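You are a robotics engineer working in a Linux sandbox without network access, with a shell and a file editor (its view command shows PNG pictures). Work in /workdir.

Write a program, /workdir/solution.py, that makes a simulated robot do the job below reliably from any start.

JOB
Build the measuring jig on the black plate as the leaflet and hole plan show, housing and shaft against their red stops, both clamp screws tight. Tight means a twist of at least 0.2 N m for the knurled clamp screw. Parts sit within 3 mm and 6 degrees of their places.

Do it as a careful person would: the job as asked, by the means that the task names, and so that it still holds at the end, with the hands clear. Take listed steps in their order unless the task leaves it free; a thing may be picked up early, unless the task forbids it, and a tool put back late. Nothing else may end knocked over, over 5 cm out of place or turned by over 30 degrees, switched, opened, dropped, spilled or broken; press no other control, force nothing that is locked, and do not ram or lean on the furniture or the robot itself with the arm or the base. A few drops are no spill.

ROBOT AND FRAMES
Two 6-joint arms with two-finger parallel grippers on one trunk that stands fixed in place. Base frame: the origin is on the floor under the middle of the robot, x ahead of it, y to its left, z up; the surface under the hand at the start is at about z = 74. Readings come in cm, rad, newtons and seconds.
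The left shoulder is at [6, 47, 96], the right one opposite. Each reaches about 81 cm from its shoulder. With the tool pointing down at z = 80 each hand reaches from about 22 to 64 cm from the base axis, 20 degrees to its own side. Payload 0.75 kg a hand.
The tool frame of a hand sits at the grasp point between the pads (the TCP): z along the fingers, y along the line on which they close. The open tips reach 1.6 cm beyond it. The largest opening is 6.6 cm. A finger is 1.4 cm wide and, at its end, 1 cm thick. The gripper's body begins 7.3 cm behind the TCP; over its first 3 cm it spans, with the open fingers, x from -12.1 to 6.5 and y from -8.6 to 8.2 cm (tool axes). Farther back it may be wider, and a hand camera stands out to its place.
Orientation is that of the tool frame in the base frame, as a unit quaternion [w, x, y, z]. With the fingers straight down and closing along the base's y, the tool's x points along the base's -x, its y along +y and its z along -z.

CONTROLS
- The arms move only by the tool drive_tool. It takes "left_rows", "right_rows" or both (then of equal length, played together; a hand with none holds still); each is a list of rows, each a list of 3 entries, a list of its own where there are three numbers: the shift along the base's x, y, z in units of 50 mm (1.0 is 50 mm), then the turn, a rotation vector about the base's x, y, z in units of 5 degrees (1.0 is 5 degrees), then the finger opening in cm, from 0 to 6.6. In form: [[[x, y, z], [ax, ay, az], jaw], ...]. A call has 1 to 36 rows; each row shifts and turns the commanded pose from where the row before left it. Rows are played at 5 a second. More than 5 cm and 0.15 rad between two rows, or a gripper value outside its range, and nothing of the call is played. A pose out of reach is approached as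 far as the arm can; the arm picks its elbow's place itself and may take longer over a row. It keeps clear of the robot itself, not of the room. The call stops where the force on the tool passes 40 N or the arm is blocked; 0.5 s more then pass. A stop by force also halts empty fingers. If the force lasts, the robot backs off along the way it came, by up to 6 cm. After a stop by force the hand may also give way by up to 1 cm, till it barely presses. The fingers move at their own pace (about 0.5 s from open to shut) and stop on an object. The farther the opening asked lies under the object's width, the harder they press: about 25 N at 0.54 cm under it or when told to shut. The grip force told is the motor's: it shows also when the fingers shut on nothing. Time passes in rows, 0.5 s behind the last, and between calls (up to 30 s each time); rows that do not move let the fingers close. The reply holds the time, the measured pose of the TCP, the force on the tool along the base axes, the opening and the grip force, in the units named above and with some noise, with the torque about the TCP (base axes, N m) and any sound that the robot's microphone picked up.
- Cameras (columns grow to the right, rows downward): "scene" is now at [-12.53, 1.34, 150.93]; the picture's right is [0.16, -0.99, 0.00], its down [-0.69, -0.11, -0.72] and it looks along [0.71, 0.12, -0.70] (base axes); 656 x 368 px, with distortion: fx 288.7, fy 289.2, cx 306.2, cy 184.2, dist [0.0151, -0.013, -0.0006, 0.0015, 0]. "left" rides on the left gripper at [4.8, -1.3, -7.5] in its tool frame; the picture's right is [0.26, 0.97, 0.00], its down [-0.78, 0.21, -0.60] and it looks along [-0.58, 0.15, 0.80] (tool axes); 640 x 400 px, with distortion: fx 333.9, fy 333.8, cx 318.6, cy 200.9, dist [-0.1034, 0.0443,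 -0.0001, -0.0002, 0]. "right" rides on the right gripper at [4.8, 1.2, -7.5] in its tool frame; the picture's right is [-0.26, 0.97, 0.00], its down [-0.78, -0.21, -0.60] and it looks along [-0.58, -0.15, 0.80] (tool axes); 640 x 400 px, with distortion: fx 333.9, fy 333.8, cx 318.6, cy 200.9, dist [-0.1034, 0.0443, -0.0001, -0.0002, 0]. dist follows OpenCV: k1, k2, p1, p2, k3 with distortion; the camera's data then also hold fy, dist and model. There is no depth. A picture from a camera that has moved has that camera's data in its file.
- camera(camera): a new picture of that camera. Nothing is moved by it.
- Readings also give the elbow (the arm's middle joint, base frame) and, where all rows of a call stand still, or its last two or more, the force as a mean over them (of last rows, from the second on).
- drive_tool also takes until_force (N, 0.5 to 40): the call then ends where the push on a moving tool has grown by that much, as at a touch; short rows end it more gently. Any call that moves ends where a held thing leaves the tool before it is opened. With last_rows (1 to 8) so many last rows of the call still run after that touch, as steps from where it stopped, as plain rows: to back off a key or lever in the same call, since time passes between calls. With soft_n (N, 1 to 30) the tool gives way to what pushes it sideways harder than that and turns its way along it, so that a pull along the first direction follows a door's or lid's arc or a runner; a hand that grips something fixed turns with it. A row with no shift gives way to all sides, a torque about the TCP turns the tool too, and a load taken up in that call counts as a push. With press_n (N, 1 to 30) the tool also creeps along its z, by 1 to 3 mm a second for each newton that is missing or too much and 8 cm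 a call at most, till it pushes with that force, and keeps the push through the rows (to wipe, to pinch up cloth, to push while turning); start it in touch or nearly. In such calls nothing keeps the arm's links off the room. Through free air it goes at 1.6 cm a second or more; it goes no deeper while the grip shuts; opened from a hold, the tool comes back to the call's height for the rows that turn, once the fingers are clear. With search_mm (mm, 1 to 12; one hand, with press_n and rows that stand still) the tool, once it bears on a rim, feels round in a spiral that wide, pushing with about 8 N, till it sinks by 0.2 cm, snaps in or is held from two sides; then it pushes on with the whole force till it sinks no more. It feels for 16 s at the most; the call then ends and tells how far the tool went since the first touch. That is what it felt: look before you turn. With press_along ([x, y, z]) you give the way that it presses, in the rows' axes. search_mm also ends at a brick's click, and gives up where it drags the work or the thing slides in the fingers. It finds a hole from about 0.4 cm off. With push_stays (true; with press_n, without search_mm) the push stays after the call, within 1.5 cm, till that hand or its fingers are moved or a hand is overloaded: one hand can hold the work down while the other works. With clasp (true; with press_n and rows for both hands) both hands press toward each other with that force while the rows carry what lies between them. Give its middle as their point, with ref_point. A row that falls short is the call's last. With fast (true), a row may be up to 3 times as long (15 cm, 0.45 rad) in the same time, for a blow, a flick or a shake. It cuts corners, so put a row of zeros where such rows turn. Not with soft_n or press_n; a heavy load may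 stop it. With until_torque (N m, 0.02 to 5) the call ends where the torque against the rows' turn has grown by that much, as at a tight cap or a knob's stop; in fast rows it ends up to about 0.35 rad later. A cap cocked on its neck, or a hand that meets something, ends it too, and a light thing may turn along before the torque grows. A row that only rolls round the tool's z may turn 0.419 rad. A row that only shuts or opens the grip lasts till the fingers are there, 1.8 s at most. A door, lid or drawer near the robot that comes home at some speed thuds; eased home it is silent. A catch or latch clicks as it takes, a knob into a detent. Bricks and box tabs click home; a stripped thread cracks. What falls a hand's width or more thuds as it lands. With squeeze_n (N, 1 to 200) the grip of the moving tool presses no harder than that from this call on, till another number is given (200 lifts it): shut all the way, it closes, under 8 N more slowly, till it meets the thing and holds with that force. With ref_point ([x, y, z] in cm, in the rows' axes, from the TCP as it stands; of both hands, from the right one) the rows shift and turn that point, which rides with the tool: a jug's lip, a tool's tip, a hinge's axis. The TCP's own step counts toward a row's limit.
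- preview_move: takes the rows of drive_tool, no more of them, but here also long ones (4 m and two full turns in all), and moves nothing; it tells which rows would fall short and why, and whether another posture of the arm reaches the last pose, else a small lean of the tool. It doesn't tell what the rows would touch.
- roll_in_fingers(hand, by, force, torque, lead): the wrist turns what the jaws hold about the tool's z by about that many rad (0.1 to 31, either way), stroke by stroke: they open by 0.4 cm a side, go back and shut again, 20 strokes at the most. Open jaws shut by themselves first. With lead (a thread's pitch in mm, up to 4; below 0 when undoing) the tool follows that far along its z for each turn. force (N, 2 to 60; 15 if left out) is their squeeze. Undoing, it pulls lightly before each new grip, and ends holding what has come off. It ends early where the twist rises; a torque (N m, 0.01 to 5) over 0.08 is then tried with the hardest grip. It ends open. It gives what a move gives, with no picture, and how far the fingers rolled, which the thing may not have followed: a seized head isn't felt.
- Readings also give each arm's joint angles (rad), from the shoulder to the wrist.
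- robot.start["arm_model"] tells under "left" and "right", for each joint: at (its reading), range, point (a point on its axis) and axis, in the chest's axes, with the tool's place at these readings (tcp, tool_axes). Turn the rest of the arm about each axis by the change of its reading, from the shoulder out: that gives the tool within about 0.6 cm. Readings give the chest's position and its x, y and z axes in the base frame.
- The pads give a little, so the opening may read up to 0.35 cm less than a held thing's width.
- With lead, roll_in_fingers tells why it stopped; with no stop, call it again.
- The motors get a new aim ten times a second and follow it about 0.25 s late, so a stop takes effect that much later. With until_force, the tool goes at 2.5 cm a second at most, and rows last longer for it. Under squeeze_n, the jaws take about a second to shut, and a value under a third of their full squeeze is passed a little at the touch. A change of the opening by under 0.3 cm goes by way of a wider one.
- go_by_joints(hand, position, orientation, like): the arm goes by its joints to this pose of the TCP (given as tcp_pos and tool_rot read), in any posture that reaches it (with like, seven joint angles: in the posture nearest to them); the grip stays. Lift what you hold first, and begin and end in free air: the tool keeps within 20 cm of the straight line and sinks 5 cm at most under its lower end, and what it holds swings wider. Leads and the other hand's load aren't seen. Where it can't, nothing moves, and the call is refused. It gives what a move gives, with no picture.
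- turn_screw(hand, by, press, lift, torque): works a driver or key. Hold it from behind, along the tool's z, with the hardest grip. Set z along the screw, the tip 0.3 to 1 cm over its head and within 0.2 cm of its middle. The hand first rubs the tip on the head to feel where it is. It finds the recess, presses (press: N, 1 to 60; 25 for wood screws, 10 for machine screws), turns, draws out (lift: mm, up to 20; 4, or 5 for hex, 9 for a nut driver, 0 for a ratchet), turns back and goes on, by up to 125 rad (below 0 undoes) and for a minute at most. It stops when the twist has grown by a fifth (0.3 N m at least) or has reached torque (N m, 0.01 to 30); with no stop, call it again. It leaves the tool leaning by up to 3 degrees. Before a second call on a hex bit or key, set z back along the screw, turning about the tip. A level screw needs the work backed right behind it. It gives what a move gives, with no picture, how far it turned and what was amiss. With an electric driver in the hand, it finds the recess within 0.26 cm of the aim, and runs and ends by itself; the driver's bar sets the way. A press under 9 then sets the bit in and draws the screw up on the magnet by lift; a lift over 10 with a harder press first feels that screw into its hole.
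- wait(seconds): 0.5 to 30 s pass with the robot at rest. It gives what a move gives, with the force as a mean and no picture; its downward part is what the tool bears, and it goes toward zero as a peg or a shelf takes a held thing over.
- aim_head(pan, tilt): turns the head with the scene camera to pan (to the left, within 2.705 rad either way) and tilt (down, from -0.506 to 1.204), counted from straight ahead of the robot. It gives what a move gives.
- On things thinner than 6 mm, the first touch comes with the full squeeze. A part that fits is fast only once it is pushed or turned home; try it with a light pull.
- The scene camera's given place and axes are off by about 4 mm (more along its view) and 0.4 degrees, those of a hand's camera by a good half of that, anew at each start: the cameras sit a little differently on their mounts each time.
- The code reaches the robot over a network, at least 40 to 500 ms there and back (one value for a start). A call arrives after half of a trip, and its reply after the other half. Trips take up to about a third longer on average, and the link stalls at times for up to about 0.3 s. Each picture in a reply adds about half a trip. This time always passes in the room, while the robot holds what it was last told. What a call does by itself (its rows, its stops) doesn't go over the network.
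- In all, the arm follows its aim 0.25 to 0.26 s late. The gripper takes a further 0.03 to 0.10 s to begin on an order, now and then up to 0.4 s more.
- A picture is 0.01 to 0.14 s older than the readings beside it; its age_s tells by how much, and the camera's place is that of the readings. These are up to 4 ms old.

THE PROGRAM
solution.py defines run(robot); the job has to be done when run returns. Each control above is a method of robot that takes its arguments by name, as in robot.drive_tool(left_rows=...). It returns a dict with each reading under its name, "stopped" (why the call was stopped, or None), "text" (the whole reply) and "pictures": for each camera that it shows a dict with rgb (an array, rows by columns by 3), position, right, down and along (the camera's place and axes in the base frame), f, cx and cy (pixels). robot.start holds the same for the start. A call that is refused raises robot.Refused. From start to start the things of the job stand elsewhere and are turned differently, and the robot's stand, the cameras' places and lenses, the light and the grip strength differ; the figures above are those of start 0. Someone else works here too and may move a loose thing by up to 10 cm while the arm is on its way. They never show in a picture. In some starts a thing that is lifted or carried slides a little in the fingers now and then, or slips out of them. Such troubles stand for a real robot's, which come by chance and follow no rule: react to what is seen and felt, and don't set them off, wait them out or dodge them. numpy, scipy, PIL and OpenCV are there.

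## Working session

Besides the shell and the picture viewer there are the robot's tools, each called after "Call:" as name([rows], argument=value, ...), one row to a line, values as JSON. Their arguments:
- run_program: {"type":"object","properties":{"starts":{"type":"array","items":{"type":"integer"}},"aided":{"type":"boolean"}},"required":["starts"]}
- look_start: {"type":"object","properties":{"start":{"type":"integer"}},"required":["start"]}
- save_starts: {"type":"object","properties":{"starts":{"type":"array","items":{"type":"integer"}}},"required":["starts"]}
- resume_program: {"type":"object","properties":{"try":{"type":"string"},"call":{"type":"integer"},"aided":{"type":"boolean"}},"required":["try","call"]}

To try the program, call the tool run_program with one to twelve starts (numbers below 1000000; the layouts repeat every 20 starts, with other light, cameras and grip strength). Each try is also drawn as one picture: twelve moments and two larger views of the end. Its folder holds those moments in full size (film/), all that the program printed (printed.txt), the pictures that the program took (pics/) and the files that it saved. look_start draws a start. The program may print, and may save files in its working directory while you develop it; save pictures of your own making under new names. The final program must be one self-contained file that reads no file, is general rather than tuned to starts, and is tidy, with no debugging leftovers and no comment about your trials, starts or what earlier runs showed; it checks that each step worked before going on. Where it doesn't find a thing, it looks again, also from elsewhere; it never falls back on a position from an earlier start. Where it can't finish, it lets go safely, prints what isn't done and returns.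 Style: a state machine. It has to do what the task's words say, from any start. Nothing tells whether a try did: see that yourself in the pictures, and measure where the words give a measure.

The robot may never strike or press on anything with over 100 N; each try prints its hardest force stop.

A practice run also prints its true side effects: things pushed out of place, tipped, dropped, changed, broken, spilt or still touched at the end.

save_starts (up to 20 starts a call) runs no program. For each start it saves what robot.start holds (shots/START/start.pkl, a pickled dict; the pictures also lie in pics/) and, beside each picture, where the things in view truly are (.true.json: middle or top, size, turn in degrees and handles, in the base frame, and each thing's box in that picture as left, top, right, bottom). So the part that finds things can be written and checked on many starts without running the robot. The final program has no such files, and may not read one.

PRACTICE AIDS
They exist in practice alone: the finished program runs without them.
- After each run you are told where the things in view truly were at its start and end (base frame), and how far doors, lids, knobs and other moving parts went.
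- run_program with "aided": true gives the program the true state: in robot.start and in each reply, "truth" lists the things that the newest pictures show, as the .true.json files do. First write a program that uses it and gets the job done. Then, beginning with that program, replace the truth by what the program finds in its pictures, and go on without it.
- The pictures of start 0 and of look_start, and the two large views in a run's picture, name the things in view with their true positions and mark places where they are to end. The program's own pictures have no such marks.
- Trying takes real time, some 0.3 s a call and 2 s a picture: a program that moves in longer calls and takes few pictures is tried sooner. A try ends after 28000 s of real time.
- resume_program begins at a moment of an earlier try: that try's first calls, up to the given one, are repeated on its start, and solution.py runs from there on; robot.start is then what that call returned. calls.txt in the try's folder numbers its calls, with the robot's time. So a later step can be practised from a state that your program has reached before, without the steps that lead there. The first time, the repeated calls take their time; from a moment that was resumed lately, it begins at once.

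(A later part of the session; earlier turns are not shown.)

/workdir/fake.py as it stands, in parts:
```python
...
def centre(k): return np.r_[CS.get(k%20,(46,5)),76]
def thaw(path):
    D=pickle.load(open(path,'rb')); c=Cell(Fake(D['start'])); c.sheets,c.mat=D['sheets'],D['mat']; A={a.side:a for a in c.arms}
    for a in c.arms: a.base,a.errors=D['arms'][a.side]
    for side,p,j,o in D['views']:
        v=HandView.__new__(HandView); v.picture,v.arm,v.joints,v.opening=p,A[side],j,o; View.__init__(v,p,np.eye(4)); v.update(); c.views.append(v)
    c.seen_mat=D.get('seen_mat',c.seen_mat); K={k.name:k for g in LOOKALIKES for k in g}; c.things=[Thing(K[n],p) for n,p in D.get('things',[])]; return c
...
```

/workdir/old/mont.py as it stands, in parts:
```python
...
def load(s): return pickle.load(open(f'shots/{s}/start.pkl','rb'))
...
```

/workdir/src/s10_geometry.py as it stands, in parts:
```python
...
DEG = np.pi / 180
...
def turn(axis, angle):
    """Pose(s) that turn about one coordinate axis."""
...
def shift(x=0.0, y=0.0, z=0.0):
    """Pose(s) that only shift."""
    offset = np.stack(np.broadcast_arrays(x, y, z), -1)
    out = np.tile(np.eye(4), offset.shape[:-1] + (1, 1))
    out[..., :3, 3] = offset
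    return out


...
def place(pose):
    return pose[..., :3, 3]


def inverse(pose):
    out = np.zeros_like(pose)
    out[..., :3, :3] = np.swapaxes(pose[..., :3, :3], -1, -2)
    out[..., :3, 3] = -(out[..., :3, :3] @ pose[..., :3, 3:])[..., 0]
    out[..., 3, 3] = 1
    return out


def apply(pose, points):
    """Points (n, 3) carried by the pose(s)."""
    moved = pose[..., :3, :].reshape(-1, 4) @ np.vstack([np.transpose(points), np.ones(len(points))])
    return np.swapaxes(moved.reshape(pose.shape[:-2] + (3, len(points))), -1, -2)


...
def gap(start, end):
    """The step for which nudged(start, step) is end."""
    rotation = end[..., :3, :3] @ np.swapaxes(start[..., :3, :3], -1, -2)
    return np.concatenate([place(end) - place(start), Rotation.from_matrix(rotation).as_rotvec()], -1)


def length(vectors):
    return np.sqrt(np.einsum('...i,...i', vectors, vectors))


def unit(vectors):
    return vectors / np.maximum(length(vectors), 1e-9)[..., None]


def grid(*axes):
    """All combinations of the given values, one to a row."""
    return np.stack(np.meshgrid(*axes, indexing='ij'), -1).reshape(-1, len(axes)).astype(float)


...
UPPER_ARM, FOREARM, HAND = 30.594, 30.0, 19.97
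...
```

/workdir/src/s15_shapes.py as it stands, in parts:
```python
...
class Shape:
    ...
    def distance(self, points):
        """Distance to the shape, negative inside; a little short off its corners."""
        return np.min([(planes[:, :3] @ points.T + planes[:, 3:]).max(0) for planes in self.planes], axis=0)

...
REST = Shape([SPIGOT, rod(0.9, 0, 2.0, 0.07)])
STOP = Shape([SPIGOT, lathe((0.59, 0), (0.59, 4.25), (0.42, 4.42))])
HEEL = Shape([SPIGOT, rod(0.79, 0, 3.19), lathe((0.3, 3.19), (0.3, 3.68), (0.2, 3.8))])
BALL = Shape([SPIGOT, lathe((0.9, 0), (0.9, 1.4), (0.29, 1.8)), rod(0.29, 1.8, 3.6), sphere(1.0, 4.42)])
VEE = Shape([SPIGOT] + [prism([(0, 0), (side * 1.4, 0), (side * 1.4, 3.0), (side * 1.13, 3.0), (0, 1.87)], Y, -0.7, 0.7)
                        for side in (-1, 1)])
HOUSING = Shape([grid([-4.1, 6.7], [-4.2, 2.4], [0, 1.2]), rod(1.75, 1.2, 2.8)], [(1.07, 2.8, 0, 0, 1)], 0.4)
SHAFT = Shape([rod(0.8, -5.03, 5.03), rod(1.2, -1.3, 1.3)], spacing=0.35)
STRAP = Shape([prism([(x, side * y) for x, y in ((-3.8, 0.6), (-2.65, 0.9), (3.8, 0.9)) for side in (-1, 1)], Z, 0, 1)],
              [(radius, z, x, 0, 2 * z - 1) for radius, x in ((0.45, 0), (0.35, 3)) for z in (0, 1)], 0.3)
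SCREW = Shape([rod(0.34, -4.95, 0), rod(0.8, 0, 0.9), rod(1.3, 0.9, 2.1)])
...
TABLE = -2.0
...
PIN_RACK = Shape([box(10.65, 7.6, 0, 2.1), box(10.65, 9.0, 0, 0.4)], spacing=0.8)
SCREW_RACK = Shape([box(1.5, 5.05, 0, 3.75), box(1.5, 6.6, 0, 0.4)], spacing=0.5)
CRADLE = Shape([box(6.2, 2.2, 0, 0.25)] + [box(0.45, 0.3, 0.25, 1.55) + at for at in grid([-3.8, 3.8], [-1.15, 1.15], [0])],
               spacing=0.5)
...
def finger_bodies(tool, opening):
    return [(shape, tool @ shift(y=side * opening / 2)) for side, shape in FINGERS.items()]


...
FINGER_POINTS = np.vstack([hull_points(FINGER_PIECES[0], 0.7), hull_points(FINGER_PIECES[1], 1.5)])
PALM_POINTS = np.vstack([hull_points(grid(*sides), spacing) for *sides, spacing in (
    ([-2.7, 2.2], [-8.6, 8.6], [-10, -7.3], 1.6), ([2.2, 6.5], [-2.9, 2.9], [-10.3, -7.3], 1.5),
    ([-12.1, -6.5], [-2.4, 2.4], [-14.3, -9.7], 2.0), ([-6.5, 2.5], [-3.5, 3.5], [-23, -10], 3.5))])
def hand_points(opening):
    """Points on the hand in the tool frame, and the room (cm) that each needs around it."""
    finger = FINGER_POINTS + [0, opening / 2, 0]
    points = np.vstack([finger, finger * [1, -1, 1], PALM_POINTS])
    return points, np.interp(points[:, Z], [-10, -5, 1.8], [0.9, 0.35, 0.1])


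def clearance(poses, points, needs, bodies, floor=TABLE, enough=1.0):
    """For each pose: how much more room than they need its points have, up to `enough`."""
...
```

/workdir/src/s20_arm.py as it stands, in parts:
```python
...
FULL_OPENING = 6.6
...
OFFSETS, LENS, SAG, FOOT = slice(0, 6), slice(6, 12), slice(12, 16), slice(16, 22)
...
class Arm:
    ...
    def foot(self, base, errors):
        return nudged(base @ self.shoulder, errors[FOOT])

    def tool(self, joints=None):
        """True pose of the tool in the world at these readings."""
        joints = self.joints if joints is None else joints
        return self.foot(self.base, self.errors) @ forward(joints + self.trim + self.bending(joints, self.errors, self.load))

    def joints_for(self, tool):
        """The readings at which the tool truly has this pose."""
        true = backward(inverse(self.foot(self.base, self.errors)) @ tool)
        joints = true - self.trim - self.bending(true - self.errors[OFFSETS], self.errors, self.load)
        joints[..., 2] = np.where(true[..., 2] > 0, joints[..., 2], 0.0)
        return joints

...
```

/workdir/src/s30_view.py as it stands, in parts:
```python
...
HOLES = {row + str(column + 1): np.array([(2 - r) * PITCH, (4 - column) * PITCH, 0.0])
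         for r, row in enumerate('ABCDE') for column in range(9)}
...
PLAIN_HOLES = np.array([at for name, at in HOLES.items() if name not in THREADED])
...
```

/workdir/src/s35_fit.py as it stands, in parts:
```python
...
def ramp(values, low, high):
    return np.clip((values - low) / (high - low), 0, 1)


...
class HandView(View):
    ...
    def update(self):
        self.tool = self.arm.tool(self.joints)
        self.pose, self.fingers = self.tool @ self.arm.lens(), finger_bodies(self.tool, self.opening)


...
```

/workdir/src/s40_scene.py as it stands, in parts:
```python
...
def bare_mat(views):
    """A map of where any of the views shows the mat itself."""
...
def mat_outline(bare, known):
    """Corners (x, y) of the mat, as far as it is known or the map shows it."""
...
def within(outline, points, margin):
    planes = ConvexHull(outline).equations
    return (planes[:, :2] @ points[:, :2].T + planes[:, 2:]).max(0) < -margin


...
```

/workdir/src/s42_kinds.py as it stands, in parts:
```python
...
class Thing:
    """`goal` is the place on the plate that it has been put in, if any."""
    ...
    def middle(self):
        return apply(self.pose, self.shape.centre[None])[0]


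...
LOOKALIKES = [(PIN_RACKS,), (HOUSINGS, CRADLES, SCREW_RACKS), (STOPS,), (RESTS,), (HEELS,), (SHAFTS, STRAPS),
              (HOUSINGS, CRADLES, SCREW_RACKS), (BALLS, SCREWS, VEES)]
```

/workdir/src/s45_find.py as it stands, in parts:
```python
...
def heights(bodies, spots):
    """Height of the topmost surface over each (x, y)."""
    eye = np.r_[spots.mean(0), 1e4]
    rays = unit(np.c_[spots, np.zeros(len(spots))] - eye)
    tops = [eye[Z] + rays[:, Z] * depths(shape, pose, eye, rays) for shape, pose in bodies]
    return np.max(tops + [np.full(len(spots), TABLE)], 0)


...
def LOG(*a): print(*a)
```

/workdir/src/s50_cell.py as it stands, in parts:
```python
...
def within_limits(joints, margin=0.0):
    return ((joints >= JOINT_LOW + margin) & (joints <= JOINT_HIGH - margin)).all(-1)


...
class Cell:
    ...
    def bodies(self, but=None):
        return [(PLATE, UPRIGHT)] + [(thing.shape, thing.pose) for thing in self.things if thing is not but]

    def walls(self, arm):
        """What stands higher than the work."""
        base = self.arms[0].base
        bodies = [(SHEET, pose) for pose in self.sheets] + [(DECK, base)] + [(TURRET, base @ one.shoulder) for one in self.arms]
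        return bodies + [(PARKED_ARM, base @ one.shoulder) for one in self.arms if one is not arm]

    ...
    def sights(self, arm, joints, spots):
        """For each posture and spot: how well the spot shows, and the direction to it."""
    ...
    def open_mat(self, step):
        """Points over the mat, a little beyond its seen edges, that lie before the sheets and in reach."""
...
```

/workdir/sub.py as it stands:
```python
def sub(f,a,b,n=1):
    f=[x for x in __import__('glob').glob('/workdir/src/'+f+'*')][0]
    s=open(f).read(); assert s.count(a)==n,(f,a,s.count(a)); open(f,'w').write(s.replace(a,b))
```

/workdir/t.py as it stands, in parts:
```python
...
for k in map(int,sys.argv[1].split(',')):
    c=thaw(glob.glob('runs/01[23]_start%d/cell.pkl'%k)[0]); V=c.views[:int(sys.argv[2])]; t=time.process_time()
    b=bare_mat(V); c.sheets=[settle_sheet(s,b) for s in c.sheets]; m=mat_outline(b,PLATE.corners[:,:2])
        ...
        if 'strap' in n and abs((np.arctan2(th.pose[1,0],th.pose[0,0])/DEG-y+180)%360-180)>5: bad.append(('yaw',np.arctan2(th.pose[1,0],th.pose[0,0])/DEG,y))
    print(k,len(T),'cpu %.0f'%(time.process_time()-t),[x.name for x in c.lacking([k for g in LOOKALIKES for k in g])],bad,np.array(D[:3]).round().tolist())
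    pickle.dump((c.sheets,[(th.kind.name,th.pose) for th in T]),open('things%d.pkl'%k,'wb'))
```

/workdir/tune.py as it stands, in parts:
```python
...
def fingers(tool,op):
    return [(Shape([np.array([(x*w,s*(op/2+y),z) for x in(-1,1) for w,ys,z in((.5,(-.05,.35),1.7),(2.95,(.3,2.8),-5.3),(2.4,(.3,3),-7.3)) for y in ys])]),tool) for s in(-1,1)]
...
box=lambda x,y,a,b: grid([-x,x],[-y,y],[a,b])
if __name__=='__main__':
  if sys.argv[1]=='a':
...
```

View /workdir/start0/pics/000_scene.png

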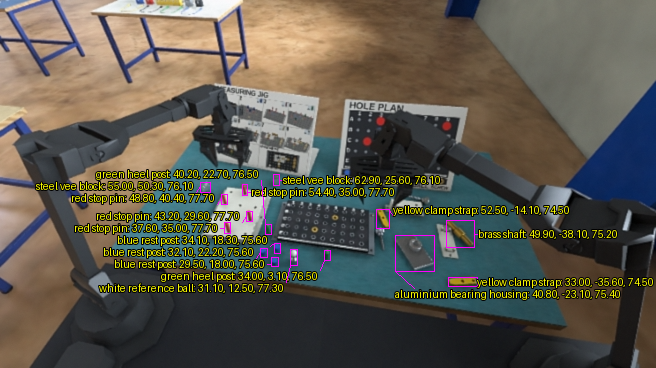

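```bash
cd /workdir; export OPENBLAS_NUM_THREADS=1; ls things*.pkl; ls runs; cat > lay.py <<'E'
from fake import *
for k in map(int,sys.argv[1].split(',')):
    sh,T=pickle.load(open('things%d.pkl'%k,'rb')); print('==',k,centre(k),[place(s)[:2].round().tolist() for s in sh])
    for n,p in T:
        K={k.name:k for g in LOOKALIKES for k in g}[n]; th=Thing(K,p)
        print('  ',n,th.middle().round(1),'z',p[:3,2].round(1),'yaw %.0f'%(np.arctan2(p[1,0],p[0,0])/DEG))
E
python3 lay.py 0,7; python3 - <<'E'
import json
for t in json.load(open('/workdir/shots/0/pics/000_scene.true.json'))['things'][:40]: print({k:v for k,v in t.items() if k!='box'})
E
```

```text
things0.pkl
things1.pkl
things10.pkl
things11.pkl
things12.pkl
things16.pkl
things17.pkl
things18.pkl
things2.pkl
things3.pkl
things6.pkl
things7.pkl
002_start1
003_start0
004_start0
004_start15
004_start20
004_start40
005_start0
005_start1
005_start15
005_start5
005_start6
005_start8
006_start0
007_start0
007_start1
008_start0
009_start0
010_start0
011_start1
011_start11
011_start16
011_start17
011_start2
011_start6
012_start16
012_start17
012_start2
012_start6
013_start0
013_start1
013_start10
013_start11
013_start12
013_start18
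013_start3
013_start7
== 0 [46  5 76] [[23.0, -23.0], [25.0, 30.0]]
   pin rack [ 0.  30.1 -1. ] z [-0.  0.  1.] yaw 180
   housing [ -5.3 -28.1  -0.7] z [0. 0. 1.] yaw -153
   cradle [  1.  -39.   -1.2] z [0. 0. 1.] yaw 0
   screw rack [ 11.5 -26.5  -0. ] z [ 0. -0.  1.] yaw 180
   stop pin [-8.4 30.   1.7] z [-0.  0.  1.] yaw 9
   stop pin [ 2.8 35.5  1.7] z [-0. -0.  1.] yaw -18
   stop pin [ 8.4 30.   1.7] z [ 0. -0.  1.] yaw -8
   stop pin [-2.8 24.7  1.7] z [-0. -0.  1.] yaw 16
   rest post [-16.5  13.   -0.4] z [ 0. -0.  1.] yaw 7
   rest post [-14.   17.2  -0.4] z [ 0. -0.  1.] yaw -6
   rest post [-11.9  13.3  -0.4] z [ 0. -0.  1.] yaw -12
   heel post [-5.8 17.7  0.5] z [ 0. -0.  1.] yaw -30
   heel post [-12.   -1.9   0.5] z [-0. -0.  1.] yaw -10
   strap [  6.6 -19.1  -1.6] z [ 0. -0.  1.] yaw 19
   shaft [  4.  -43.1  -1. ] z [ 0.8  0.5 -0. ] yaw 128
   strap [-13.  -40.7  -1.6] z [ 0. -0.  1.] yaw -77
   clamp screw [ 17.6 -31.9  -1.2] z [-0.3 -0.9  0.2] yaw -106
   vee block [16.9 20.6  0.1] z [-0. -0.  1.] yaw 2
   clamp screw [ -2.6 -18.4  -1.1] z [1.  0.2 0.1] yaw 4
   reference ball [-14.9   7.5   1.3] z [0. 0. 1.] yaw -18
   vee block [ 8.9 45.4  0.2] z [-0. -0.  1.] yaw -42
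== 7 [46  5 76] [[28.0, 21.0], [24.0, -31.0]]
   pin rack [ 0.  29.8 -1.1] z [ 0. -0.  1.] yaw -180
   housing [-12.1 -35.2  -0.6] z [ 0. -0.  1.] yaw -79
   screw rack [ 11.5 -26.5  -0. ] z [ 0. -0.  1.] yaw 180
   cradle [  1.  -39.   -1.1] z [-0. -0.  1.] yaw 180
   stop pin [ 8.4 29.9  1.7] z [ 0. -0.  1.] yaw -130
   stop pin [-2.8 24.5  1.7] z [-0.  0.  1.] yaw -27
   stop pin [ 2.8 35.3  1.7] z [0. 0. 1.] yaw 26
   stop pin [-8.4 29.9  1.7] z [-0.  0.  1.] yaw 5
   rest post [15.2  7.2 -0.4] z [ 0. -0.  1.] yaw 38
   rest post [ 7.7 20.6 -1.1] z [-0. -1. -0.] yaw 164
   rest post [-16.9  28.6  -0.4] z [0. 0. 1.] yaw -32
   heel post [-16.8  18.    0.6] z [ 0. -0.  1.] yaw 5
   heel post [-16.5  35.1   0.5] z [ 0. -0.  1.] yaw 27
   strap [ 17.5 -12.   -1.5] z [ 0. -0.  1.] yaw 57
   shaft [ -3.8 -50.1  -0.8] z [0.1 1.  0. ] yaw -3
   strap [-11.8 -20.2  -1.5] z [-0. -0.  1.] yaw 46
   vee block [13.8 33.8 -1.3] z [ 1.   0.1 -0. ] yaw 96
   clamp screw [ 13.6 -35.   -1.1] z [-0.5 -0.9  0.1] yaw -98
   vee block [18.6 15.7  0.2] z [-0. -0.  1.] yaw 116
   reference ball [14.7 -3.   1.3] z [-0.  0.  1.] yaw 119
{'name': 'blue rest post', 'centre': [29.5, 18.0, 75.6], 'size': [1.8, 1.8, 3.2], 'yaw': -150.0, 'tilt': 0, 'foot_top_z': [74.0, 77.2]}
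{'name': 'blue rest post', 'centre': [34.1, 18.3, 75.6], 'size': [1.8, 1.8, 3.2], 'yaw': 170.0, 'tilt': 0, 'foot_top_z': [74.0, 77.2]}
{'name': 'blue rest post', 'centre': [32.1, 22.2, 75.6], 'size': [1.8, 1.8, 3.2], 'yaw': 133.0, 'tilt': 0, 'foot_top_z': [74.0, 77.2]}
{'name': 'red stop pin', 'centre': [37.6, 35.0, 77.7], 'size': [1.2, 1.2, 5.6], 'yaw': -90.0, 'tilt': 0, 'foot_top_z': [74.9, 80.5]}
{'name': 'red stop pin', 'centre': [43.2, 29.6, 77.7], 'size': [1.2, 1.2, 5.6], 'yaw': -82.0, 'tilt': 0, 'foot_top_z': [74.9, 80.5]}
{'name': 'red stop pin', 'centre': [48.8, 40.4, 77.7], 'size': [1.2, 1.2, 5.6], 'yaw': -74.0, 'tilt': 0, 'foot_top_z': [74.9, 80.5]}
{'name': 'red stop pin', 'centre': [54.4, 35.0, 77.7], 'size': [1.2, 1.2, 5.6], 'yaw': -66.0, 'tilt': 0, 'foot_top_z': [74.9, 80.5]}
{'name': 'green heel post', 'centre': [34.0, 3.1, 76.5], 'size': [1.6, 1.6, 5.0], 'yaw': -118.0, 'tilt': 0, 'foot_top_z': [74.0, 79.0]}
{'name': 'green heel post', 'centre': [40.2, 22.7, 76.5], 'size': [1.6, 1.6, 5.0], 'yaw': 110.0, 'tilt': 0, 'foot_top_z': [74.0, 79.0]}
{'name': 'steel vee block', 'centre': [55.0, 50.3, 76.1], 'size': [2.8, 1.4, 4.2], 'yaw': 138.0, 'tilt': 0, 'foot_top_z': [74.0, 78.2]}
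{'name': 'steel vee block', 'centre': [62.9, 25.6, 76.1], 'size': [2.8, 1.4, 4.2], 'yaw': -178.0, 'tilt': 0, 'foot_top_z': [74.0, 78.2]}
{'name': 'white reference ball', 'centre': [31.1, 12.5, 77.3], 'size': [2.0, 2.0, 6.6], 'yaw': -119.0, 'tilt': 0, 'foot_top_z': [74.0, 80.6]}
{'name': 'aluminium bearing housing', 'centre': [40.8, -23.1, 75.4], 'size': [10.8, 6.6, 2.8], 'yaw': -153.0, 'tilt': 0, 'foot_top_z': [74.0, 76.8]}
{'name': 'brass shaft', 'centre': [49.9, -38.1, 75.2], 'size': [2.4, 10.0, 2.4], 'yaw': -57.0, 'tilt': 34, 'foot_top_z': [73.5, 76.9]}
{'name': 'yellow clamp strap', 'centre': [33.0, -35.6, 74.5], 'size': [7.6, 1.8, 1.0], 'yaw': -77.0, 'tilt': 0, 'foot_top_z': [74.0, 75.0]}
{'name': 'yellow clamp strap', 'centre': [52.5, -14.1, 74.5], 'size': [7.6, 1.8, 1.0], 'yaw': 19.0, 'tilt': 0, 'foot_top_z': [74.0, 75.0]}
```

```bash
cd /workdir; export OPENBLAS_NUM_THREADS=1; cat > q.py <<'E'
from fake import *
print(len(hand_points(2)[0]),len(FINGER_POINTS),len(PALM_POINTS))
np.set_printoptions(precision=4)
for f in sorted(glob.glob('runs/013_start*/cell.pkl'))[:4]:
    D=pickle.load(open(f,'rb'))
    for s,(b,e) in D['arms'].items(): print(s,'sag',e[SAG],'lens',e[LENS])
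L=pickle.load(open('runs/008_start0/log.pkl','rb'))
n=0
for name,kw,out in L[::-1]:
    if isinstance(out,dict) and name=='drive_tool':
        print([k for k in out]); print(out['text'][:900]); print([t for t in out.get('truth',[])][:2]); break
E
python3 q.py; head -5 runs/013_start0/calls.txt; ls runs/013_start0 runs/013_start0/pics | head -30
```

```text
696 233 230
left sag [-0.0001 -0.0008 -0.0002  0.0007] lens [ 0.1157 -0.1148 -0.1452 -0.0004  0.0022  0.0003]
right sag [-0.0005  0.0003  0.0003 -0.0003] lens [ 0.0875 -0.0381  0.0163 -0.001  -0.0042 -0.    ]
left sag [ 0.0001 -0.0009  0.0002  0.0002] lens [ 0.1257 -0.1085 -0.5306 -0.0031 -0.0009  0.0003]
right sag [-0.0002  0.0004 -0.      0.0005] lens [ 0.0107 -0.1795  0.0055  0.0018 -0.0059  0.0003]
left sag [-0.0006  0.0013 -0.0002  0.0004] lens [-0.1659  0.2354  0.0636 -0.0047  0.0035 -0.0008]
right sag [-0.0002 -0.0006 -0.0004 -0.0001] lens [ 0.1489  0.172  -0.0555  0.0011  0.0009 -0.0002]
left sag [-0.     -0.0001  0.0002  0.0004] lens [-0.1009 -0.037   0.0721 -0.0039  0.0007 -0.    ]
right sag [-0.0005 -0.0002  0.0008 -0.0003] lens [ 0.0501  0.1789 -0.0236 -0.0017 -0.0001 -0.0005]
['stopped', 'text', 'clock', 'left_tcp_pos', 'left_tool_rot', 'left_ft_force', 'left_moment', 'left_opening', 'left_grip_force', 'left_joint angles', 'left_elbow', 'right_tcp_pos', 'right_tool_rot', 'right_ft_force', 'right_moment', 'right_opening', 'right_grip_force', 'right_joint angles', 'right_elbow', "left joints allow a turn about the tool's z of", 'chest position', 'chest axes', 'head pan, tilt', 'truth', 'pictures']
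clock: 258.1
left_tcp_pos: [30.37, 41.65, 95.08]
left_tool_rot: [0.027, 0.001, 1.0, -0.001]
left_ft_force: [7.2, -2.7, -0.2]
left_moment: [-0.03, -0.17, -0.02]
left_opening: 3.16
left_grip_force: 0.0
left_joint angles: [0.223, -0.323, 0.0, 2.281, -0.01, 1.131, 0.223]
left_elbow: [2.09, 47.89, 126.32]
right_tcp_pos: [29.97, -42.05, 95.3]
right_tool_rot: [0.004, -0.002, 1.0, 0.003]
right_ft_force: [-0.2, 0.1, -0.4]
right_moment: [0.01, 0.0, 0.0]
right_opening: 6.6
right_grip_force: 0.1
right_joint angles: [0.201, -0.314, 0.0, 2.264, 0.003, 1.182, 0.195]
right_elbow: [2.54, -47.7, 126.79]
left joints allow a turn about the tool's z of: [3.142, -2.793]
chest position: [0.0, 0.01, 95.97]
chest axes: [[1.0, 0.0, 0.0], [0.0, 1.0, 0.0], [0.0, 0.0, 1.0]]
head pan, tilt: [0.162, 0.771]
[{'name': 'blue rest post', 'centre': [29.5, 18.0, 75.6], 'size': [1.8, 1.8, 3.2], 'yaw': -150.0, 'tilt': 0, 'foot_top_z': [74.0, 77.2]}, {'name': 'blue rest post', 'centre': [50.9, 9.1, 76.9], 'size': [1.8, 1.8, 3.2], 'yaw': -133.0, 'tilt': 91, 'foot_top_z': [75.6, 78.2]}]
1 0.9 s go_by_joints
2 3.2 s drive_tool
3 4.2 s go_by_joints
4 7.1 s drive_tool
5 9.2 s drive_tool
runs/013_start0:
calls.txt
cell.pkl
film
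film.png
log.txt
pics
printed.txt
solution.py

runs/013_start0/pics:
000_left.json
000_left.png
000_right.json
000_right.png
000_scene.json
000_scene.png
010_scene.json
010_scene.png
014_left.json
014_left.png
018_left.json
018_left.png
022_left.json
022_left.png
026_left.json
026_left.png
030_left.json
030_left.png
035_right.json
```

```bash
cd /workdir; cp -r src src_ctx4; cat > src/s42_kinds.py <<'E'


# ---------------------------------------------------------------------------------------------
# The kinds of things, the ways to hold them, and their places in the jig
# ---------------------------------------------------------------------------------------------

UPRIGHT, ON_SIDE, ON_FACE, UPSIDE_DOWN = np.eye(4), turn(Y, 90 * DEG), turn(X, 90 * DEG), turn(Y, np.pi)
FINGERS_DOWN = turn(Y, np.pi)
ROUND, HALF_TURNS = turn(Z, np.arange(0, 360, 15) * DEG), turn(Z, [0, np.pi])
RANDOM = np.random.default_rng(1)
PAD = np.array([0.25, 0.0, 1.0])
JAW_ROOM = 1.2


def grips(x, z, width, cost=0.0, spins=(0,), leans=range(-135, 136, 15)):
    """The (tool pose, width, cost) of ways to take a thing by this point of it. The fingers close
    along its y, turned by a spin; they lean away from its z, and hold it more or less near their ends."""
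    return [(shift(x, 0, z) @ turn(Z, spin * DEG) @ turn(Y, lean * DEG) @ FINGERS_DOWN @ shift(*-PAD) @ shift(z=-short),
             width, cost + risk)
            for spin in spins for lean in leans for short, risk in ((0, 0), (0.35, 0.4), (0.62, 1.2))]


class Kind:
    """`lies` are the ways in which it comes to rest, `twins` the poses in which it looks the same."""

    def __init__(self, name, shape, colour, count, lies, twins, holds=(), spigot=0.0, mass=0.03):
        self.name, self.shape, self.colour, self.count = name, shape, colour, count
        self.lies, self.twins, self.spigot, self.mass = lies, np.array(twins), spigot, mass
        self.round = len(twins) > 2
        points = RANDOM.uniform(shape.corners.min(0) - 1.3, shape.corners.max(0) + 1.3, (12000, 3))
        depth = -shape.distance(points)
        self.filling = points[(depth > 0.05) & (depth < 0.4)][:90]
        self.halo = points[(depth < -0.3) & (depth > -1.0)][:90]
        self.feet = shape.skin[RANDOM.permutation(len(shape.skin))[:70]]
        holds = [hold for hold in holds if shape.distance(apply(hold[0], hand_points(hold[1] + 0.1)[0])).min() > 0]
        self.grips, self.widths, self.costs = (np.array([hold[k] for hold in holds]) for k in range(3))

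    def levelled(self, pose):
        """The same pose; for a round thing, turned about its axis till its y is level."""
        return pose @ turn(Z, np.arctan2(pose[Z, Y], pose[Z, X])) if self.round else pose

    def nearest_twin(self, pose, other):
        """Of the poses that look like this one, the one that is turned most like the other."""
        poses = pose @ self.twins
        best = poses[np.einsum('tij,ij->t', poses[:, :3, :3], other[:3, :3]).argmax()]
        rest = inverse(best) @ other
        return best @ turn(Z, np.arctan2(rest[Y, X] - rest[X, Y], rest[X, X] + rest[Y, Y])) if self.round else best


class Thing:
    def __init__(self, kind, pose):
        self.kind, self.shape, self.pose = kind, kind.shape, pose
        self.mishaps = 0

    def middle(self):
        return apply(self.pose, self.shape.centre[None])[0]


STEEP = range(-45, 46, 15)
PIN_RACKS = Kind('pin rack', PIN_RACK, 'grey', 1, [UPRIGHT], HALF_TURNS)
SCREW_RACKS = Kind('screw rack', SCREW_RACK, 'grey', 1, [UPRIGHT], HALF_TURNS)
CRADLES = Kind('cradle', CRADLE, 'grey', 1, [UPRIGHT], HALF_TURNS)
RESTS = Kind('rest post', REST, 'blue', 3, [UPRIGHT, ON_SIDE, UPSIDE_DOWN], ROUND, grips(0, 1.2, 1.8), 1.2)
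STOPS = Kind('stop pin', STOP, 'red', 4, [UPRIGHT, ON_SIDE], ROUND, grips(0, 2.0, 1.2) + grips(0, 3.3, 1.2, 0.4), 1.2)
HEELS = Kind('heel post', HEEL, 'green', 2, [UPRIGHT, ON_SIDE], ROUND, grips(0, 1.6, 1.6) + grips(0, 2.4, 1.6, 0.3), 1.2)
BALLS = Kind('reference ball', BALL, 'grey', 1, [UPRIGHT, ON_SIDE], ROUND,
             grips(0, 1.05, 1.8, leans=[*range(-120, -29, 15), *range(30, 121, 15)]) + grips(0, 1.05, 1.8, 1.5, leans=[-15, 0, 15]), 1.2)
VEES = Kind('vee block', VEE, 'grey', 2, [UPRIGHT, ON_SIDE, ON_FACE, UPSIDE_DOWN], HALF_TURNS,
            grips(0, 1.2, 1.4) + grips(0, 1.5, 2.8, 0.2, [90]) + grips(0, 2.2, 2.8, 0.4, [90]), 1.2, 0.07)
SHAFTS = Kind('shaft', SHAFT, 'yellow', 1, [ON_SIDE], np.vstack([ROUND, UPSIDE_DOWN @ ROUND]),
              grips(0, 0, 2.4, leans=range(30, 151, 15)), mass=0.23)
HOUSINGS = Kind('housing', HOUSING, 'grey', 1, [UPRIGHT], [UPRIGHT],
                grips(0, 2.3, 3.5, spins=range(0, 360, 15), leans=STEEP), mass=0.26)
STRAPS = Kind('strap', STRAP, 'yellow', 2, [UPRIGHT, ON_FACE], [UPRIGHT, shift(z=1) @ turn(X, np.pi)],
              sum((grips(x, 0.5, 1.8, cost, [0, 180], STEEP) for x, cost in ((2, 0), (0.5, 0.4), (-1.2, 1))), []), mass=0.08)
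SCREWS = Kind('clamp screw', SCREW, 'grey', 2, [turn(Y, 81 * DEG), UPSIDE_DOWN], ROUND, grips(0, 1.5, 2.6), 3.7, 0.07)
LOOKALIKES = [(PIN_RACKS,), (HOUSINGS, CRADLES, SCREW_RACKS), (STOPS,), (RESTS,), (HEELS,), (SHAFTS, STRAPS),
              (HOUSINGS, CRADLES, SCREW_RACKS), (BALLS, SCREWS, VEES)]
ALL_KINDS = list(dict.fromkeys(sum(LOOKALIKES, ())))


class Seat:
    """A pose for a thing. Its point `tip` enters a hole (or takes a pin) by `depth`; it comes down
    from `hover` above that, and in the end it is pushed against stops along `push`."""

    def __init__(self, kind, pose, name=None, tip=(0, 0, 0), depth=0.0, hover=1.8, push=(0, 0, 0)):
        self.kind, self.pose, self.name = kind, pose, name
        self.tip, self.depth, self.hover, self.push = shift(*tip), depth, hover, np.array(push, float)

    def miss(self, pose):
        """The step from this seat to a thing's pose."""
        return gap(self.kind.nearest_twin(self.pose, pose), pose)


def in_hole(kind, hole, yaw=0.0):
    return Seat(kind, shift(*HOLES[hole]) @ turn(Z, yaw * DEG), hole, (0, 0, -kind.spigot), kind.spigot)


def on_heel(hole, yaw):
    return Seat(STRAPS, shift(*HOLES[hole]) @ shift(z=3.2) @ turn(Z, yaw * DEG), hole, (3, 0, 0), 0.6)


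def on_thread(hole):
    """A screw that stands on the mouth of its thread."""
    return Seat(SCREWS, shift(*HOLES[hole]) @ shift(z=4.95), hole, (0, 0, -4.95), 4.2)


# The hole plan, in the order of the leaflet's steps.
JIG = ([in_hole(RESTS, hole) for hole in ('B3', 'B5', 'C4')]
       + [in_hole(STOPS, hole) for hole in ('A3', 'A5', 'A9', 'C2')]
       + [in_hole(HEELS, hole) for hole in ('B7', 'E4')]
       + [in_hole(BALLS, 'E1'), in_hole(VEES, 'B9', 90), in_hole(VEES, 'D9', 90),
          Seat(SHAFTS, shift(0.37, -12, 3.0) @ ON_SIDE, 'the vees', hover=2.7, push=(1, 0, 0)),
          Seat(HOUSINGS, shift(3.0, 4.3, 2.0) @ turn(Z, -90 * DEG), 'the rests', hover=3.0, push=(1, 1, 0)),
          on_heel('B6', -90), on_heel('D4', 180), on_thread('B6'), on_thread('D4')])
E
cat > src/s55_plan.py <<'E'


# ---------------------------------------------------------------------------------------------
# Planning: which arm takes a thing how, and where it is set down on the way if need be
# ---------------------------------------------------------------------------------------------

UP = np.array([0.0, 0.0, 1.0])
STEEPEST_LEAN, STEEPEST_JAWS = 62 * DEG, 25 * DEG
STOPOVER_COST = 5.0


def backed_off(tools, distance):
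    """Poses on the way in and out: midway between straight up and back along the fingers."""
    return shift(*np.moveaxis(distance * unit(UP - tools[..., :3, Z]), -1, 0)) @ tools


def strain(arm, tools):
    """How awkward these poses are for the arm; infinite where it cannot take them and rise from them."""
    costs = np.full(len(tools), np.inf)
    wrists = place(tools) - HAND * tools[:, :3, Z] - place(arm.foot(arm.base, arm.errors))
    index = np.nonzero((length(wrists) < 59.3) & (length(wrists + 9.5 * UP) < 59.9) & (length(wrists[:, :2]) > 14)
                       & (-tools[:, Z, Z] > np.cos(STEEPEST_LEAN)) & (np.abs(tools[:, Z, Y]) < np.sin(STEEPEST_JAWS)))[0]
    joints = arm.joints_for(tools[index])
    _, _, bend, roll, pitch, spin = joints.T
    costs[index] = np.where(within_limits(joints, 0.08), 0, np.inf) + (
        (np.arccos(np.clip(-tools[index, Z, Z], -1, 1)) / 0.7) ** 2 + 8 * tools[index, Z, Y] ** 2 + 0.3 * roll ** 2
        + 1.5 * ramp(-bend, -0.85, -0.4) + ramp(-pitch, -0.65, -0.3) + ramp(pitch, 1.85, 2.05) + ramp(np.abs(spin), 2.6, 2.9))
    return costs


class Planner:
    def __init__(self, cell):
        self.cell = cell

    def crowding(self, thing, pose, tools, widths):
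        """How tight it is for the open hand at these poses on the thing, and on its ways in and out."""
        around = [body for body in self.cell.bodies(thing) + self.cell.walls(None)[:-2]
                  if body[0].distance(apply(inverse(body[1]), place(pose)[None]))[0] < 28]
        room = np.full(len(tools), 0.4)
        for width in np.unique(widths):
            points, needs = hand_points(width + JAW_ROOM)
            for way, itself in [(tools, 0), (backed_off(tools, 1.5), 1), (backed_off(tools, 3.2), 1),
                                (backed_off(tools, 5), 1), (shift(z=2) @ tools, 0), (shift(z=4.5) @ tools, 0)]:
                index = np.nonzero((widths == width) & (room > 0))[0]
                if len(index):
                    room[index] = np.minimum(room[index], clearance(
                        way[index], points, needs, around + [(thing.shape, pose)] * itself, enough=0.4))
        return np.where(room > 0, 2.0 * (1 - room / 0.4) ** 2, np.inf)

    def blindness(self, arm, thing, pose, tools):
        """A cost for seeing few of the plate's rings from just above these poses."""
        holes = PLAIN_HOLES[heights(self.cell.bodies(thing), PLAIN_HOLES[:, :2]) < 0.1]
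        if length(holes[:, :2] - place(pose)[:2]).min() > 7:
            return 0.0
        rings = self.cell.sights(arm, shift(z=3) @ tools, holes, 2.0)[0]
        return 1.2 * np.exp(-rings.sum(1) / 4)

    def costs(self, thing, pose, holds, widths, exact):
        """For each arm and hold: the least cost of having the thing in this pose, and the tool's pose then."""
        tools = (thing.kind.levelled(pose) @ thing.kind.twins) @ holds[:, None]
        flat = tools.reshape(-1, 4, 4)
        costs = np.array([strain(arm, flat) for arm in self.cell.arms])
        if exact:
            index = np.nonzero(np.isfinite(costs).any(0))[0]
            costs[:, index] += self.crowding(thing, pose, flat[index], np.repeat(widths, tools.shape[1])[index])
            for arm, own in zip(self.cell.arms, costs):
                index = np.nonzero(np.isfinite(own))[0]
                own[index] += self.blindness(arm, thing, pose, flat[index]) if len(index) else 0
        costs = costs.reshape((-1,) + tools.shape[:2])
        return costs.min(2), tools[np.arange(len(holds)), costs.argmin(2)]

    def free_spots(self, thing, count):
        """Places on the mat with room for the thing: some near it, some between the arms."""
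        spots = self.cell.open_mat(2.0)
        room = np.min([shape.distance(apply(inverse(pose), spots)) for shape, pose in self.cell.bodies(thing) + self.cell.walls(None)], 0)
        spots = spots[(room > thing.shape.radius + 2) & within(self.cell.seen_mat, spots, thing.shape.radius + 3)]
        farther = np.max([length(spots - place(arm.base @ arm.shoulder)) for arm in self.cell.arms], 0)
        nearer = np.min([length(spots - place(arm.base @ arm.shoulder)) for arm in self.cell.arms], 0)
        chosen, taken = [], np.zeros(len(spots), bool)
        for k in range(min(count, len(spots))):
            cost = (farther, length(spots - thing.middle()) + 2 * np.abs(nearer - 46))[k % 2]
            chosen.append(spots[(cost + 100 * taken).argmin()])
            taken |= length(spots - chosen[-1]) < 7
        return np.reshape(chosen, (-1, 3)) * [1, 1, 0] + [0, 0, TABLE]

    def stopovers(self, thing):
        """Seats in which the thing can wait: in spare holes of the plate, or lying on the mat."""
        kind, seats = thing.kind, []
        if kind.spigot and kind is not SCREWS:
            taken = self.cell.bodies(thing)[1:] + [(seat.kind.shape, seat.pose) for seat in JIG]
            for name, hole in HOLES.items():
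                column = hole + grid([0], [0], np.arange(0.5, 5))
                if min(shape.distance(apply(inverse(pose), column)).min() for shape, pose in taken) > 1.55:
                    seats += [in_hole(kind, name, yaw) for yaw in range(0, 1 if kind.round else 180, 30)]
        for spot in self.free_spots(thing, 6):
            for lie in kind.lies if kind.spigot else kind.lies[:1]:
                if not kind.spigot or abs(lie[Z, Z]) < 0.5:
                    lift = shift(z=-apply(lie, kind.shape.corners - kind.shape.centre)[:, Z].min())
                    seats += [Seat(kind, shift(*spot) @ lift @ turn(Z, yaw * DEG) @ lie @ shift(*-kind.shape.centre), 'the mat')
                              for yaw in range(0, 360, 30)]
        return seats

    def next_move(self, thing, goal, direct=True):
        """The (cost, arm, hold, width, seat) of the first move on the best route to the goal, or None."""
        kind = thing.kind

        def costs(pose, exact):
            return self.costs(thing, pose, kind.grips, kind.widths, exact)

        start, tools = costs(thing.pose, True)
        start = start + kind.costs
        seats, table, exact = [goal], [costs(goal.pose, direct)[0]], {0}
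        if not np.isfinite(start).any():
            return None
        if not direct or (start + table[0]).min() > STOPOVER_COST + 2:
            seats += [seat for seat in self.stopovers(thing) if length(seat.miss(thing.pose) * np.repeat([1, 5], 3)) > 1.5]
            table += [costs(seat.pose, False)[0] for seat in seats[1:]]
        table = np.array(table)
        while True:
            onward = [np.r_[0, np.full(len(seats) - 1, np.inf)]]
            for _ in range(3):
                carried = (table + onward[-1][:, None, None]).min(0)
                onward.append(np.r_[0, STOPOVER_COST + (table[1:] + kind.costs + carried).min((1, 2), initial=np.inf)])
            totals = start + table + onward.pop()[:, None, None]
            totals[0] += 0 if direct else np.inf
            first, arm, hold = np.unravel_index(totals.argmin(), totals.shape)
            if not np.isfinite(totals.min()):
                return None
            route = [first]
            while route[-1] != 0:
                route.append((table[route[-1]] + kind.costs + table + onward.pop()[:, None, None]).min((1, 2)).argmin())
            if exact.issuperset(route):
                LOG('route', kind.name, thing.middle().round(), [seats[k].name for k in route], '%.1f' % totals.min(), len(exact))
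                return totals.min(), self.cell.arms[arm], inverse(thing.pose) @ tools[arm, hold], kind.widths[hold], seats[first]
            for k in set(route) - exact:
                table[k] = costs(seats[k].pose, True)[0]
            exact.update(route)
E
python3 - <<'E'
from sub import sub
sub('s50',"FINGERS_DOWN = turn(Y, np.pi)\n","")
sub('s50','''    def sights(self, arm, joints, spots):
        """For each posture and spot: how well the spot shows, and the direction to it."""
        tools = arm.tool(joints)
''','''    def sights(self, arm, tools, spots, opening=FULL_OPENING):
        """For each pose of the tool and each spot: how well the spot shows, and the direction to it."""
''')
sub('s50',"finger_bodies(np.eye(4), FULL_OPENING)","finger_bodies(np.eye(4), opening)")
sub('s50',"self.sights(arm, joints, PLAIN_HOLES)","self.sights(arm, arm.tool(joints), PLAIN_HOLES)")
sub('s50',"self.sights(arm, joints, spots) for","self.sights(arm, arm.tool(joints), spots) for")
sub('s50',"self.sights(view.arm, view.joints[None], spots)","self.sights(view.arm, view.tool[None], spots)")
E
cat > tp.py <<'E'
from fake import *
import dv
def load(k):
    c=thaw(glob.glob('runs/01[23]_start%d/cell.pkl'%k)[0]); c.sheets,T=pickle.load(open('things%d.pkl'%k,'rb')); K={k.name:k for k in ALL_KINDS}
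    c.things=[Thing(K[n],p) for n,p in T]; c.seen_mat=mat_outline(bare_mat(c.views),c.seen_mat); return c
if __name__=='__main__':
  dv.LOG=lambda *a: R.append(a)
  for k in map(int,sys.argv[1].split(',')):
    c=load(k); P=Planner(c); done=[]; t=time.process_time(); print('==',k,centre(k)[:2]); n=0
    for seat in JIG:
        for step in range(5):
            R=[]; C=[th for th in c.things if th.kind is seat.kind and th not in done]
            if not C: print('  none',seat.kind.name); break
            M=[(P.next_move(th,seat),th) for th in (C if step==0 else [th])]; M=[m for m in M if m[0]]
            if not M: print('  NO ROUTE',seat.kind.name,seat.name,[(th.middle().round(1),th.pose[2,:3].round(1)) for th in C]); th=C[0]; th.pose=seat.pose; done.append(th); break
            (cost,arm,G,w,to),th=min(M,key=lambda m:m[0][0]); T=th.pose@G
            cs,ts=P.costs(th,to.pose,G[None] if not th.kind.round else (inverse(th.kind.levelled(th.pose))@T)[None],np.array([w]),True); T2=ts[c.arms.index(arm),0]
            tl=lambda T:'%3.0f%s'%(np.arccos(-T[2,2])/DEG,'c' if T[2,0]<0 else 'd')
            print('  %s>%s %s %.1f%s%s;'%(seat.kind.name.split()[0 if seat.kind is not SCREWS else 1][:5],to.name[-4:],arm.side[0],cost,tl(T),tl(T2)),end=''); th.pose=to.pose; n+=1
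            if to is seat: done.append(th); break
    print('\n  moves',n,'cpu %.0f'%(time.process_time()-t))
E
export OPENBLAS_NUM_THREADS=1; python3 -c "
from fake import *
print([(k.name,len(k.grips)) for k in ALL_KINDS])"; (python3 tp.py 0,2 > a.txt 2>&1 &  python3 tp.py 7,11 > b.txt 2>&1; wait; cat a.txt b.txt)
```

```text
[('pin rack', 0), ('housing', 504), ('cradle', 0), ('screw rack', 0), ('stop pin', 114), ('rest post', 57), ('heel post', 114), ('shaft', 27), ('strap', 126), ('reference ball', 51), ('clamp screw', 57), ('vee block', 171)]
== 0 [46  5]
  rest>B3 l 0.2  1d  0c;  rest>B5 l 0.7 15d 15d;  rest>C4 l 0.3  1d  0c;  stop>A3 l 0.3 15d 15d;  stop>A5 l 0.8 15c 15c;  stop>A9 l 4.2 45d 45d;  stop>C2 l 0.0  0d  0c;  heel>B7 r 1.2 15c 15c;  heel>E4 l 0.1  1c  0c;  refer>E1 l 1.8 30d 30d;  vee>E6 l 6.0  0d  0c;  vee>B9 r 0.6 15d 15d;  vee>D9 l 2.7 30d 30d;  shaft>vees r 1.6 14d 15d;  housi>ests r 4.5 45d 45d;  NO ROUTE strap B6 [(array([  6.6, -19.1,  -1.6]), array([0., 0., 1.])), (array([-13. , -40.7,  -1.6]), array([-0., -0.,  1.]))]
  NO ROUTE strap D4 [(array([-13. , -40.7,  -1.6]), array([-0., -0.,  1.]))]
  screw>B6 r 3.0 51c 30d;  screw>D4 r 7.0 26c 60d;
  moves 17 cpu 29
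== 2 [56 -5]
  none rest post
  none rest post
  none rest post
  none stop pin
  none stop pin
  none stop pin
  none stop pin
  none heel post
  none heel post
  none reference ball
  none vee block
  none vee block
  none shaft
  none housing
  none strap
  none strap
  none clamp screw
  none clamp screw

  moves 0 cpu 0
/workdir/tp.py:18: RuntimeWarning: invalid value encountered in arccos
  tl=lambda T:'%3.0f%s'%(np.arccos(-T[2,2])/DEG,'c' if T[2,0]<0 else 'd')
== 7 [46  5]
  rest>B3 l 0.7 15d 15d;  rest>B5 l 1.7 29d 30d;  rest>C4 l 6.2 31d 60c;  stop>A3 l 0.3 15d 15d;  stop>A5 l 0.8 15d 15d;  stop>A9 l 4.2 45d 45d;  stop>C2 l 0.0  0d  0c;  heel>B7 l 1.3 30d 30d;  heel>E4 l 0.1  1d  0c;  NO ROUTE reference ball E1 [(array([14.7, -3. ,  1.3]), array([-0., -0.,  1.]))]
  vee>D8 l 7.4 31d 30d;  vee>B9 r 0.6 15d 15d;  vee> mat l 12.7  1d  0c;  vee>D9 r 6.3 45c 45d;  shaft>vees r 0.8  0c  0c;  housi>ests r 5.0 45c 45c;  NO ROUTE strap B6 [(array([ 17.5, -12. ,  -1.5]), array([-0.,  0.,  1.])), (array([-11.8, -20.2,  -1.5]), array([0., 0., 1.]))]
  NO ROUTE strap D4 [(array([-11.8, -20.2,  -1.5]), array([0., 0., 1.]))]
  screw>B6 r 3.2 38c 45d;  none clamp screw

  moves 16 cpu 28
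== 11 [41 20]
  rest>B3 l 0.1  1dnanc;  rest>B5 l 0.1  2d  0c;  rest>C4 l 0.7 14d 15d;  stop>A3 l 0.0  0dnanc;  stop>A5 l 0.0  0dnanc;  stop>A9 l 0.3  0dnanc;  stop>C2 l 0.3 16d 15d;  heel>B7 l 0.1  2d  0c;  heel>E4 l 0.4  1cnanc;  refer>E1 l 1.8 30d 30d;  vee>B9 l 0.3  0cnanc;  vee>D9 l 0.7 15d 15d;  shaft>vees r 2.5 15c 21c;  housi>ests l 0.9 15c 15c;  strap>B6 l 5.8 15d 15d;  NO ROUTE strap D4 [(array([-15.7, -20.7,  -1.5]), array([ 0., -0.,  1.]))]
  screw>B6 l 5.2 26c 60d;  screw> mat r 7.8  8c  9c;  screw>D4 l 2.4 36c 45d;
  moves 18 cpu 29
```

```bash
cd /workdir; export OPENBLAS_NUM_THREADS=1; python3 - <<'E'
from sub import sub
sub('s42',"leans=range(-135, 136, 15)):","leans=LEANS):")
sub('s42',"JAW_ROOM = 1.2\n","JAW_ROOM = 1.2\nLEANS = np.linspace(-135, 135, 25)\nSTEEP = LEANS[np.abs(LEANS) < 50]\n")
sub('s42',"STEEP = range(-45, 46, 15)\n","")
sub('s42',"grips(0, 1.05, 1.8, leans=[*range(-120, -29, 15), *range(30, 121, 15)]) + grips(0, 1.05, 1.8, 1.5, leans=[-15, 0, 15]), 1.2)",
 "grips(0, 1.05, 1.8, leans=LEANS[np.abs(LEANS) > 30]) + grips(0, 1.05, 1.8, 1.5, leans=STEEP) + grips(0, 4.42, 2.0, 5.0), 1.2)")
sub('s42',"leans=range(30, 151, 15))","leans=90 + STEEP)")
sub('s42',"grips(x, 0.5, 1.8, cost,","grips(x, 0.97, 1.8, cost,")
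E
sed -i "s/np.arccos(-T\[2,2\])/np.arccos(min(1,-T[2,2]))/" tp.py; python3 t.py 2 20 d 2>&1 | head -12
```

```text
       pin rack [-0.6 30. ] 0.54 0.22 152 [-0.34 29.16 -2.24] [0.01 0.   1.  ] 0
       pin rack [-0.6 30. ] 0.53 0.22 151 [-0.39 29.23 -2.3 ] [0.01 0.   1.  ] 0
       pin rack [-0.6 30. ] 0.50 0.77 155 [ 0.04 30.06 -2.03] [ 0. -0.  1.] 0
       pin rack [-0.6 30. ] 0.50 0.78 198 [ 0.02 30.06 -2.01] [ 0. -0.  1.] 1
       screw rack [-10.2 -24. ] 0.66 0.36 78 [ -8.83 -24.98  -2.06] [0. 0. 1.] 0
       screw rack [-10.2 -24. ] 0.64 0.38 63 [-11.08 -22.66  -3.78] [-0. -0.  1.] 0
       housing [-10.2 -24. ] 0.61 0.78 112 [ -8.85 -24.56  -1.96] [0. 0. 1.] 0
       housing [-10.2 -24. ] 0.56 0.86 118 [-11.93 -23.87  -1.94] [-0. -0.  1.] 0
       cradle [-10.2 -24. ] 0.53 0.45 137 [ -9.35 -25.08  -1.44] [-0.  0.  1.] 0
       housing [-10.2 -24. ] 0.56 0.79 205 [-11.92 -23.84  -2.01] [-0. -0.  1.] 1
       housing [-10.2 -24. ] 0.61 0.68 197 [ -8.84 -24.54  -2.01] [0. 0. 1.] 1
       screw rack [ 12.  -25.2] 0.70 0.81 77 [ 11.52 -26.56  -1.9 ] [-0. -0.  1.] 0
```

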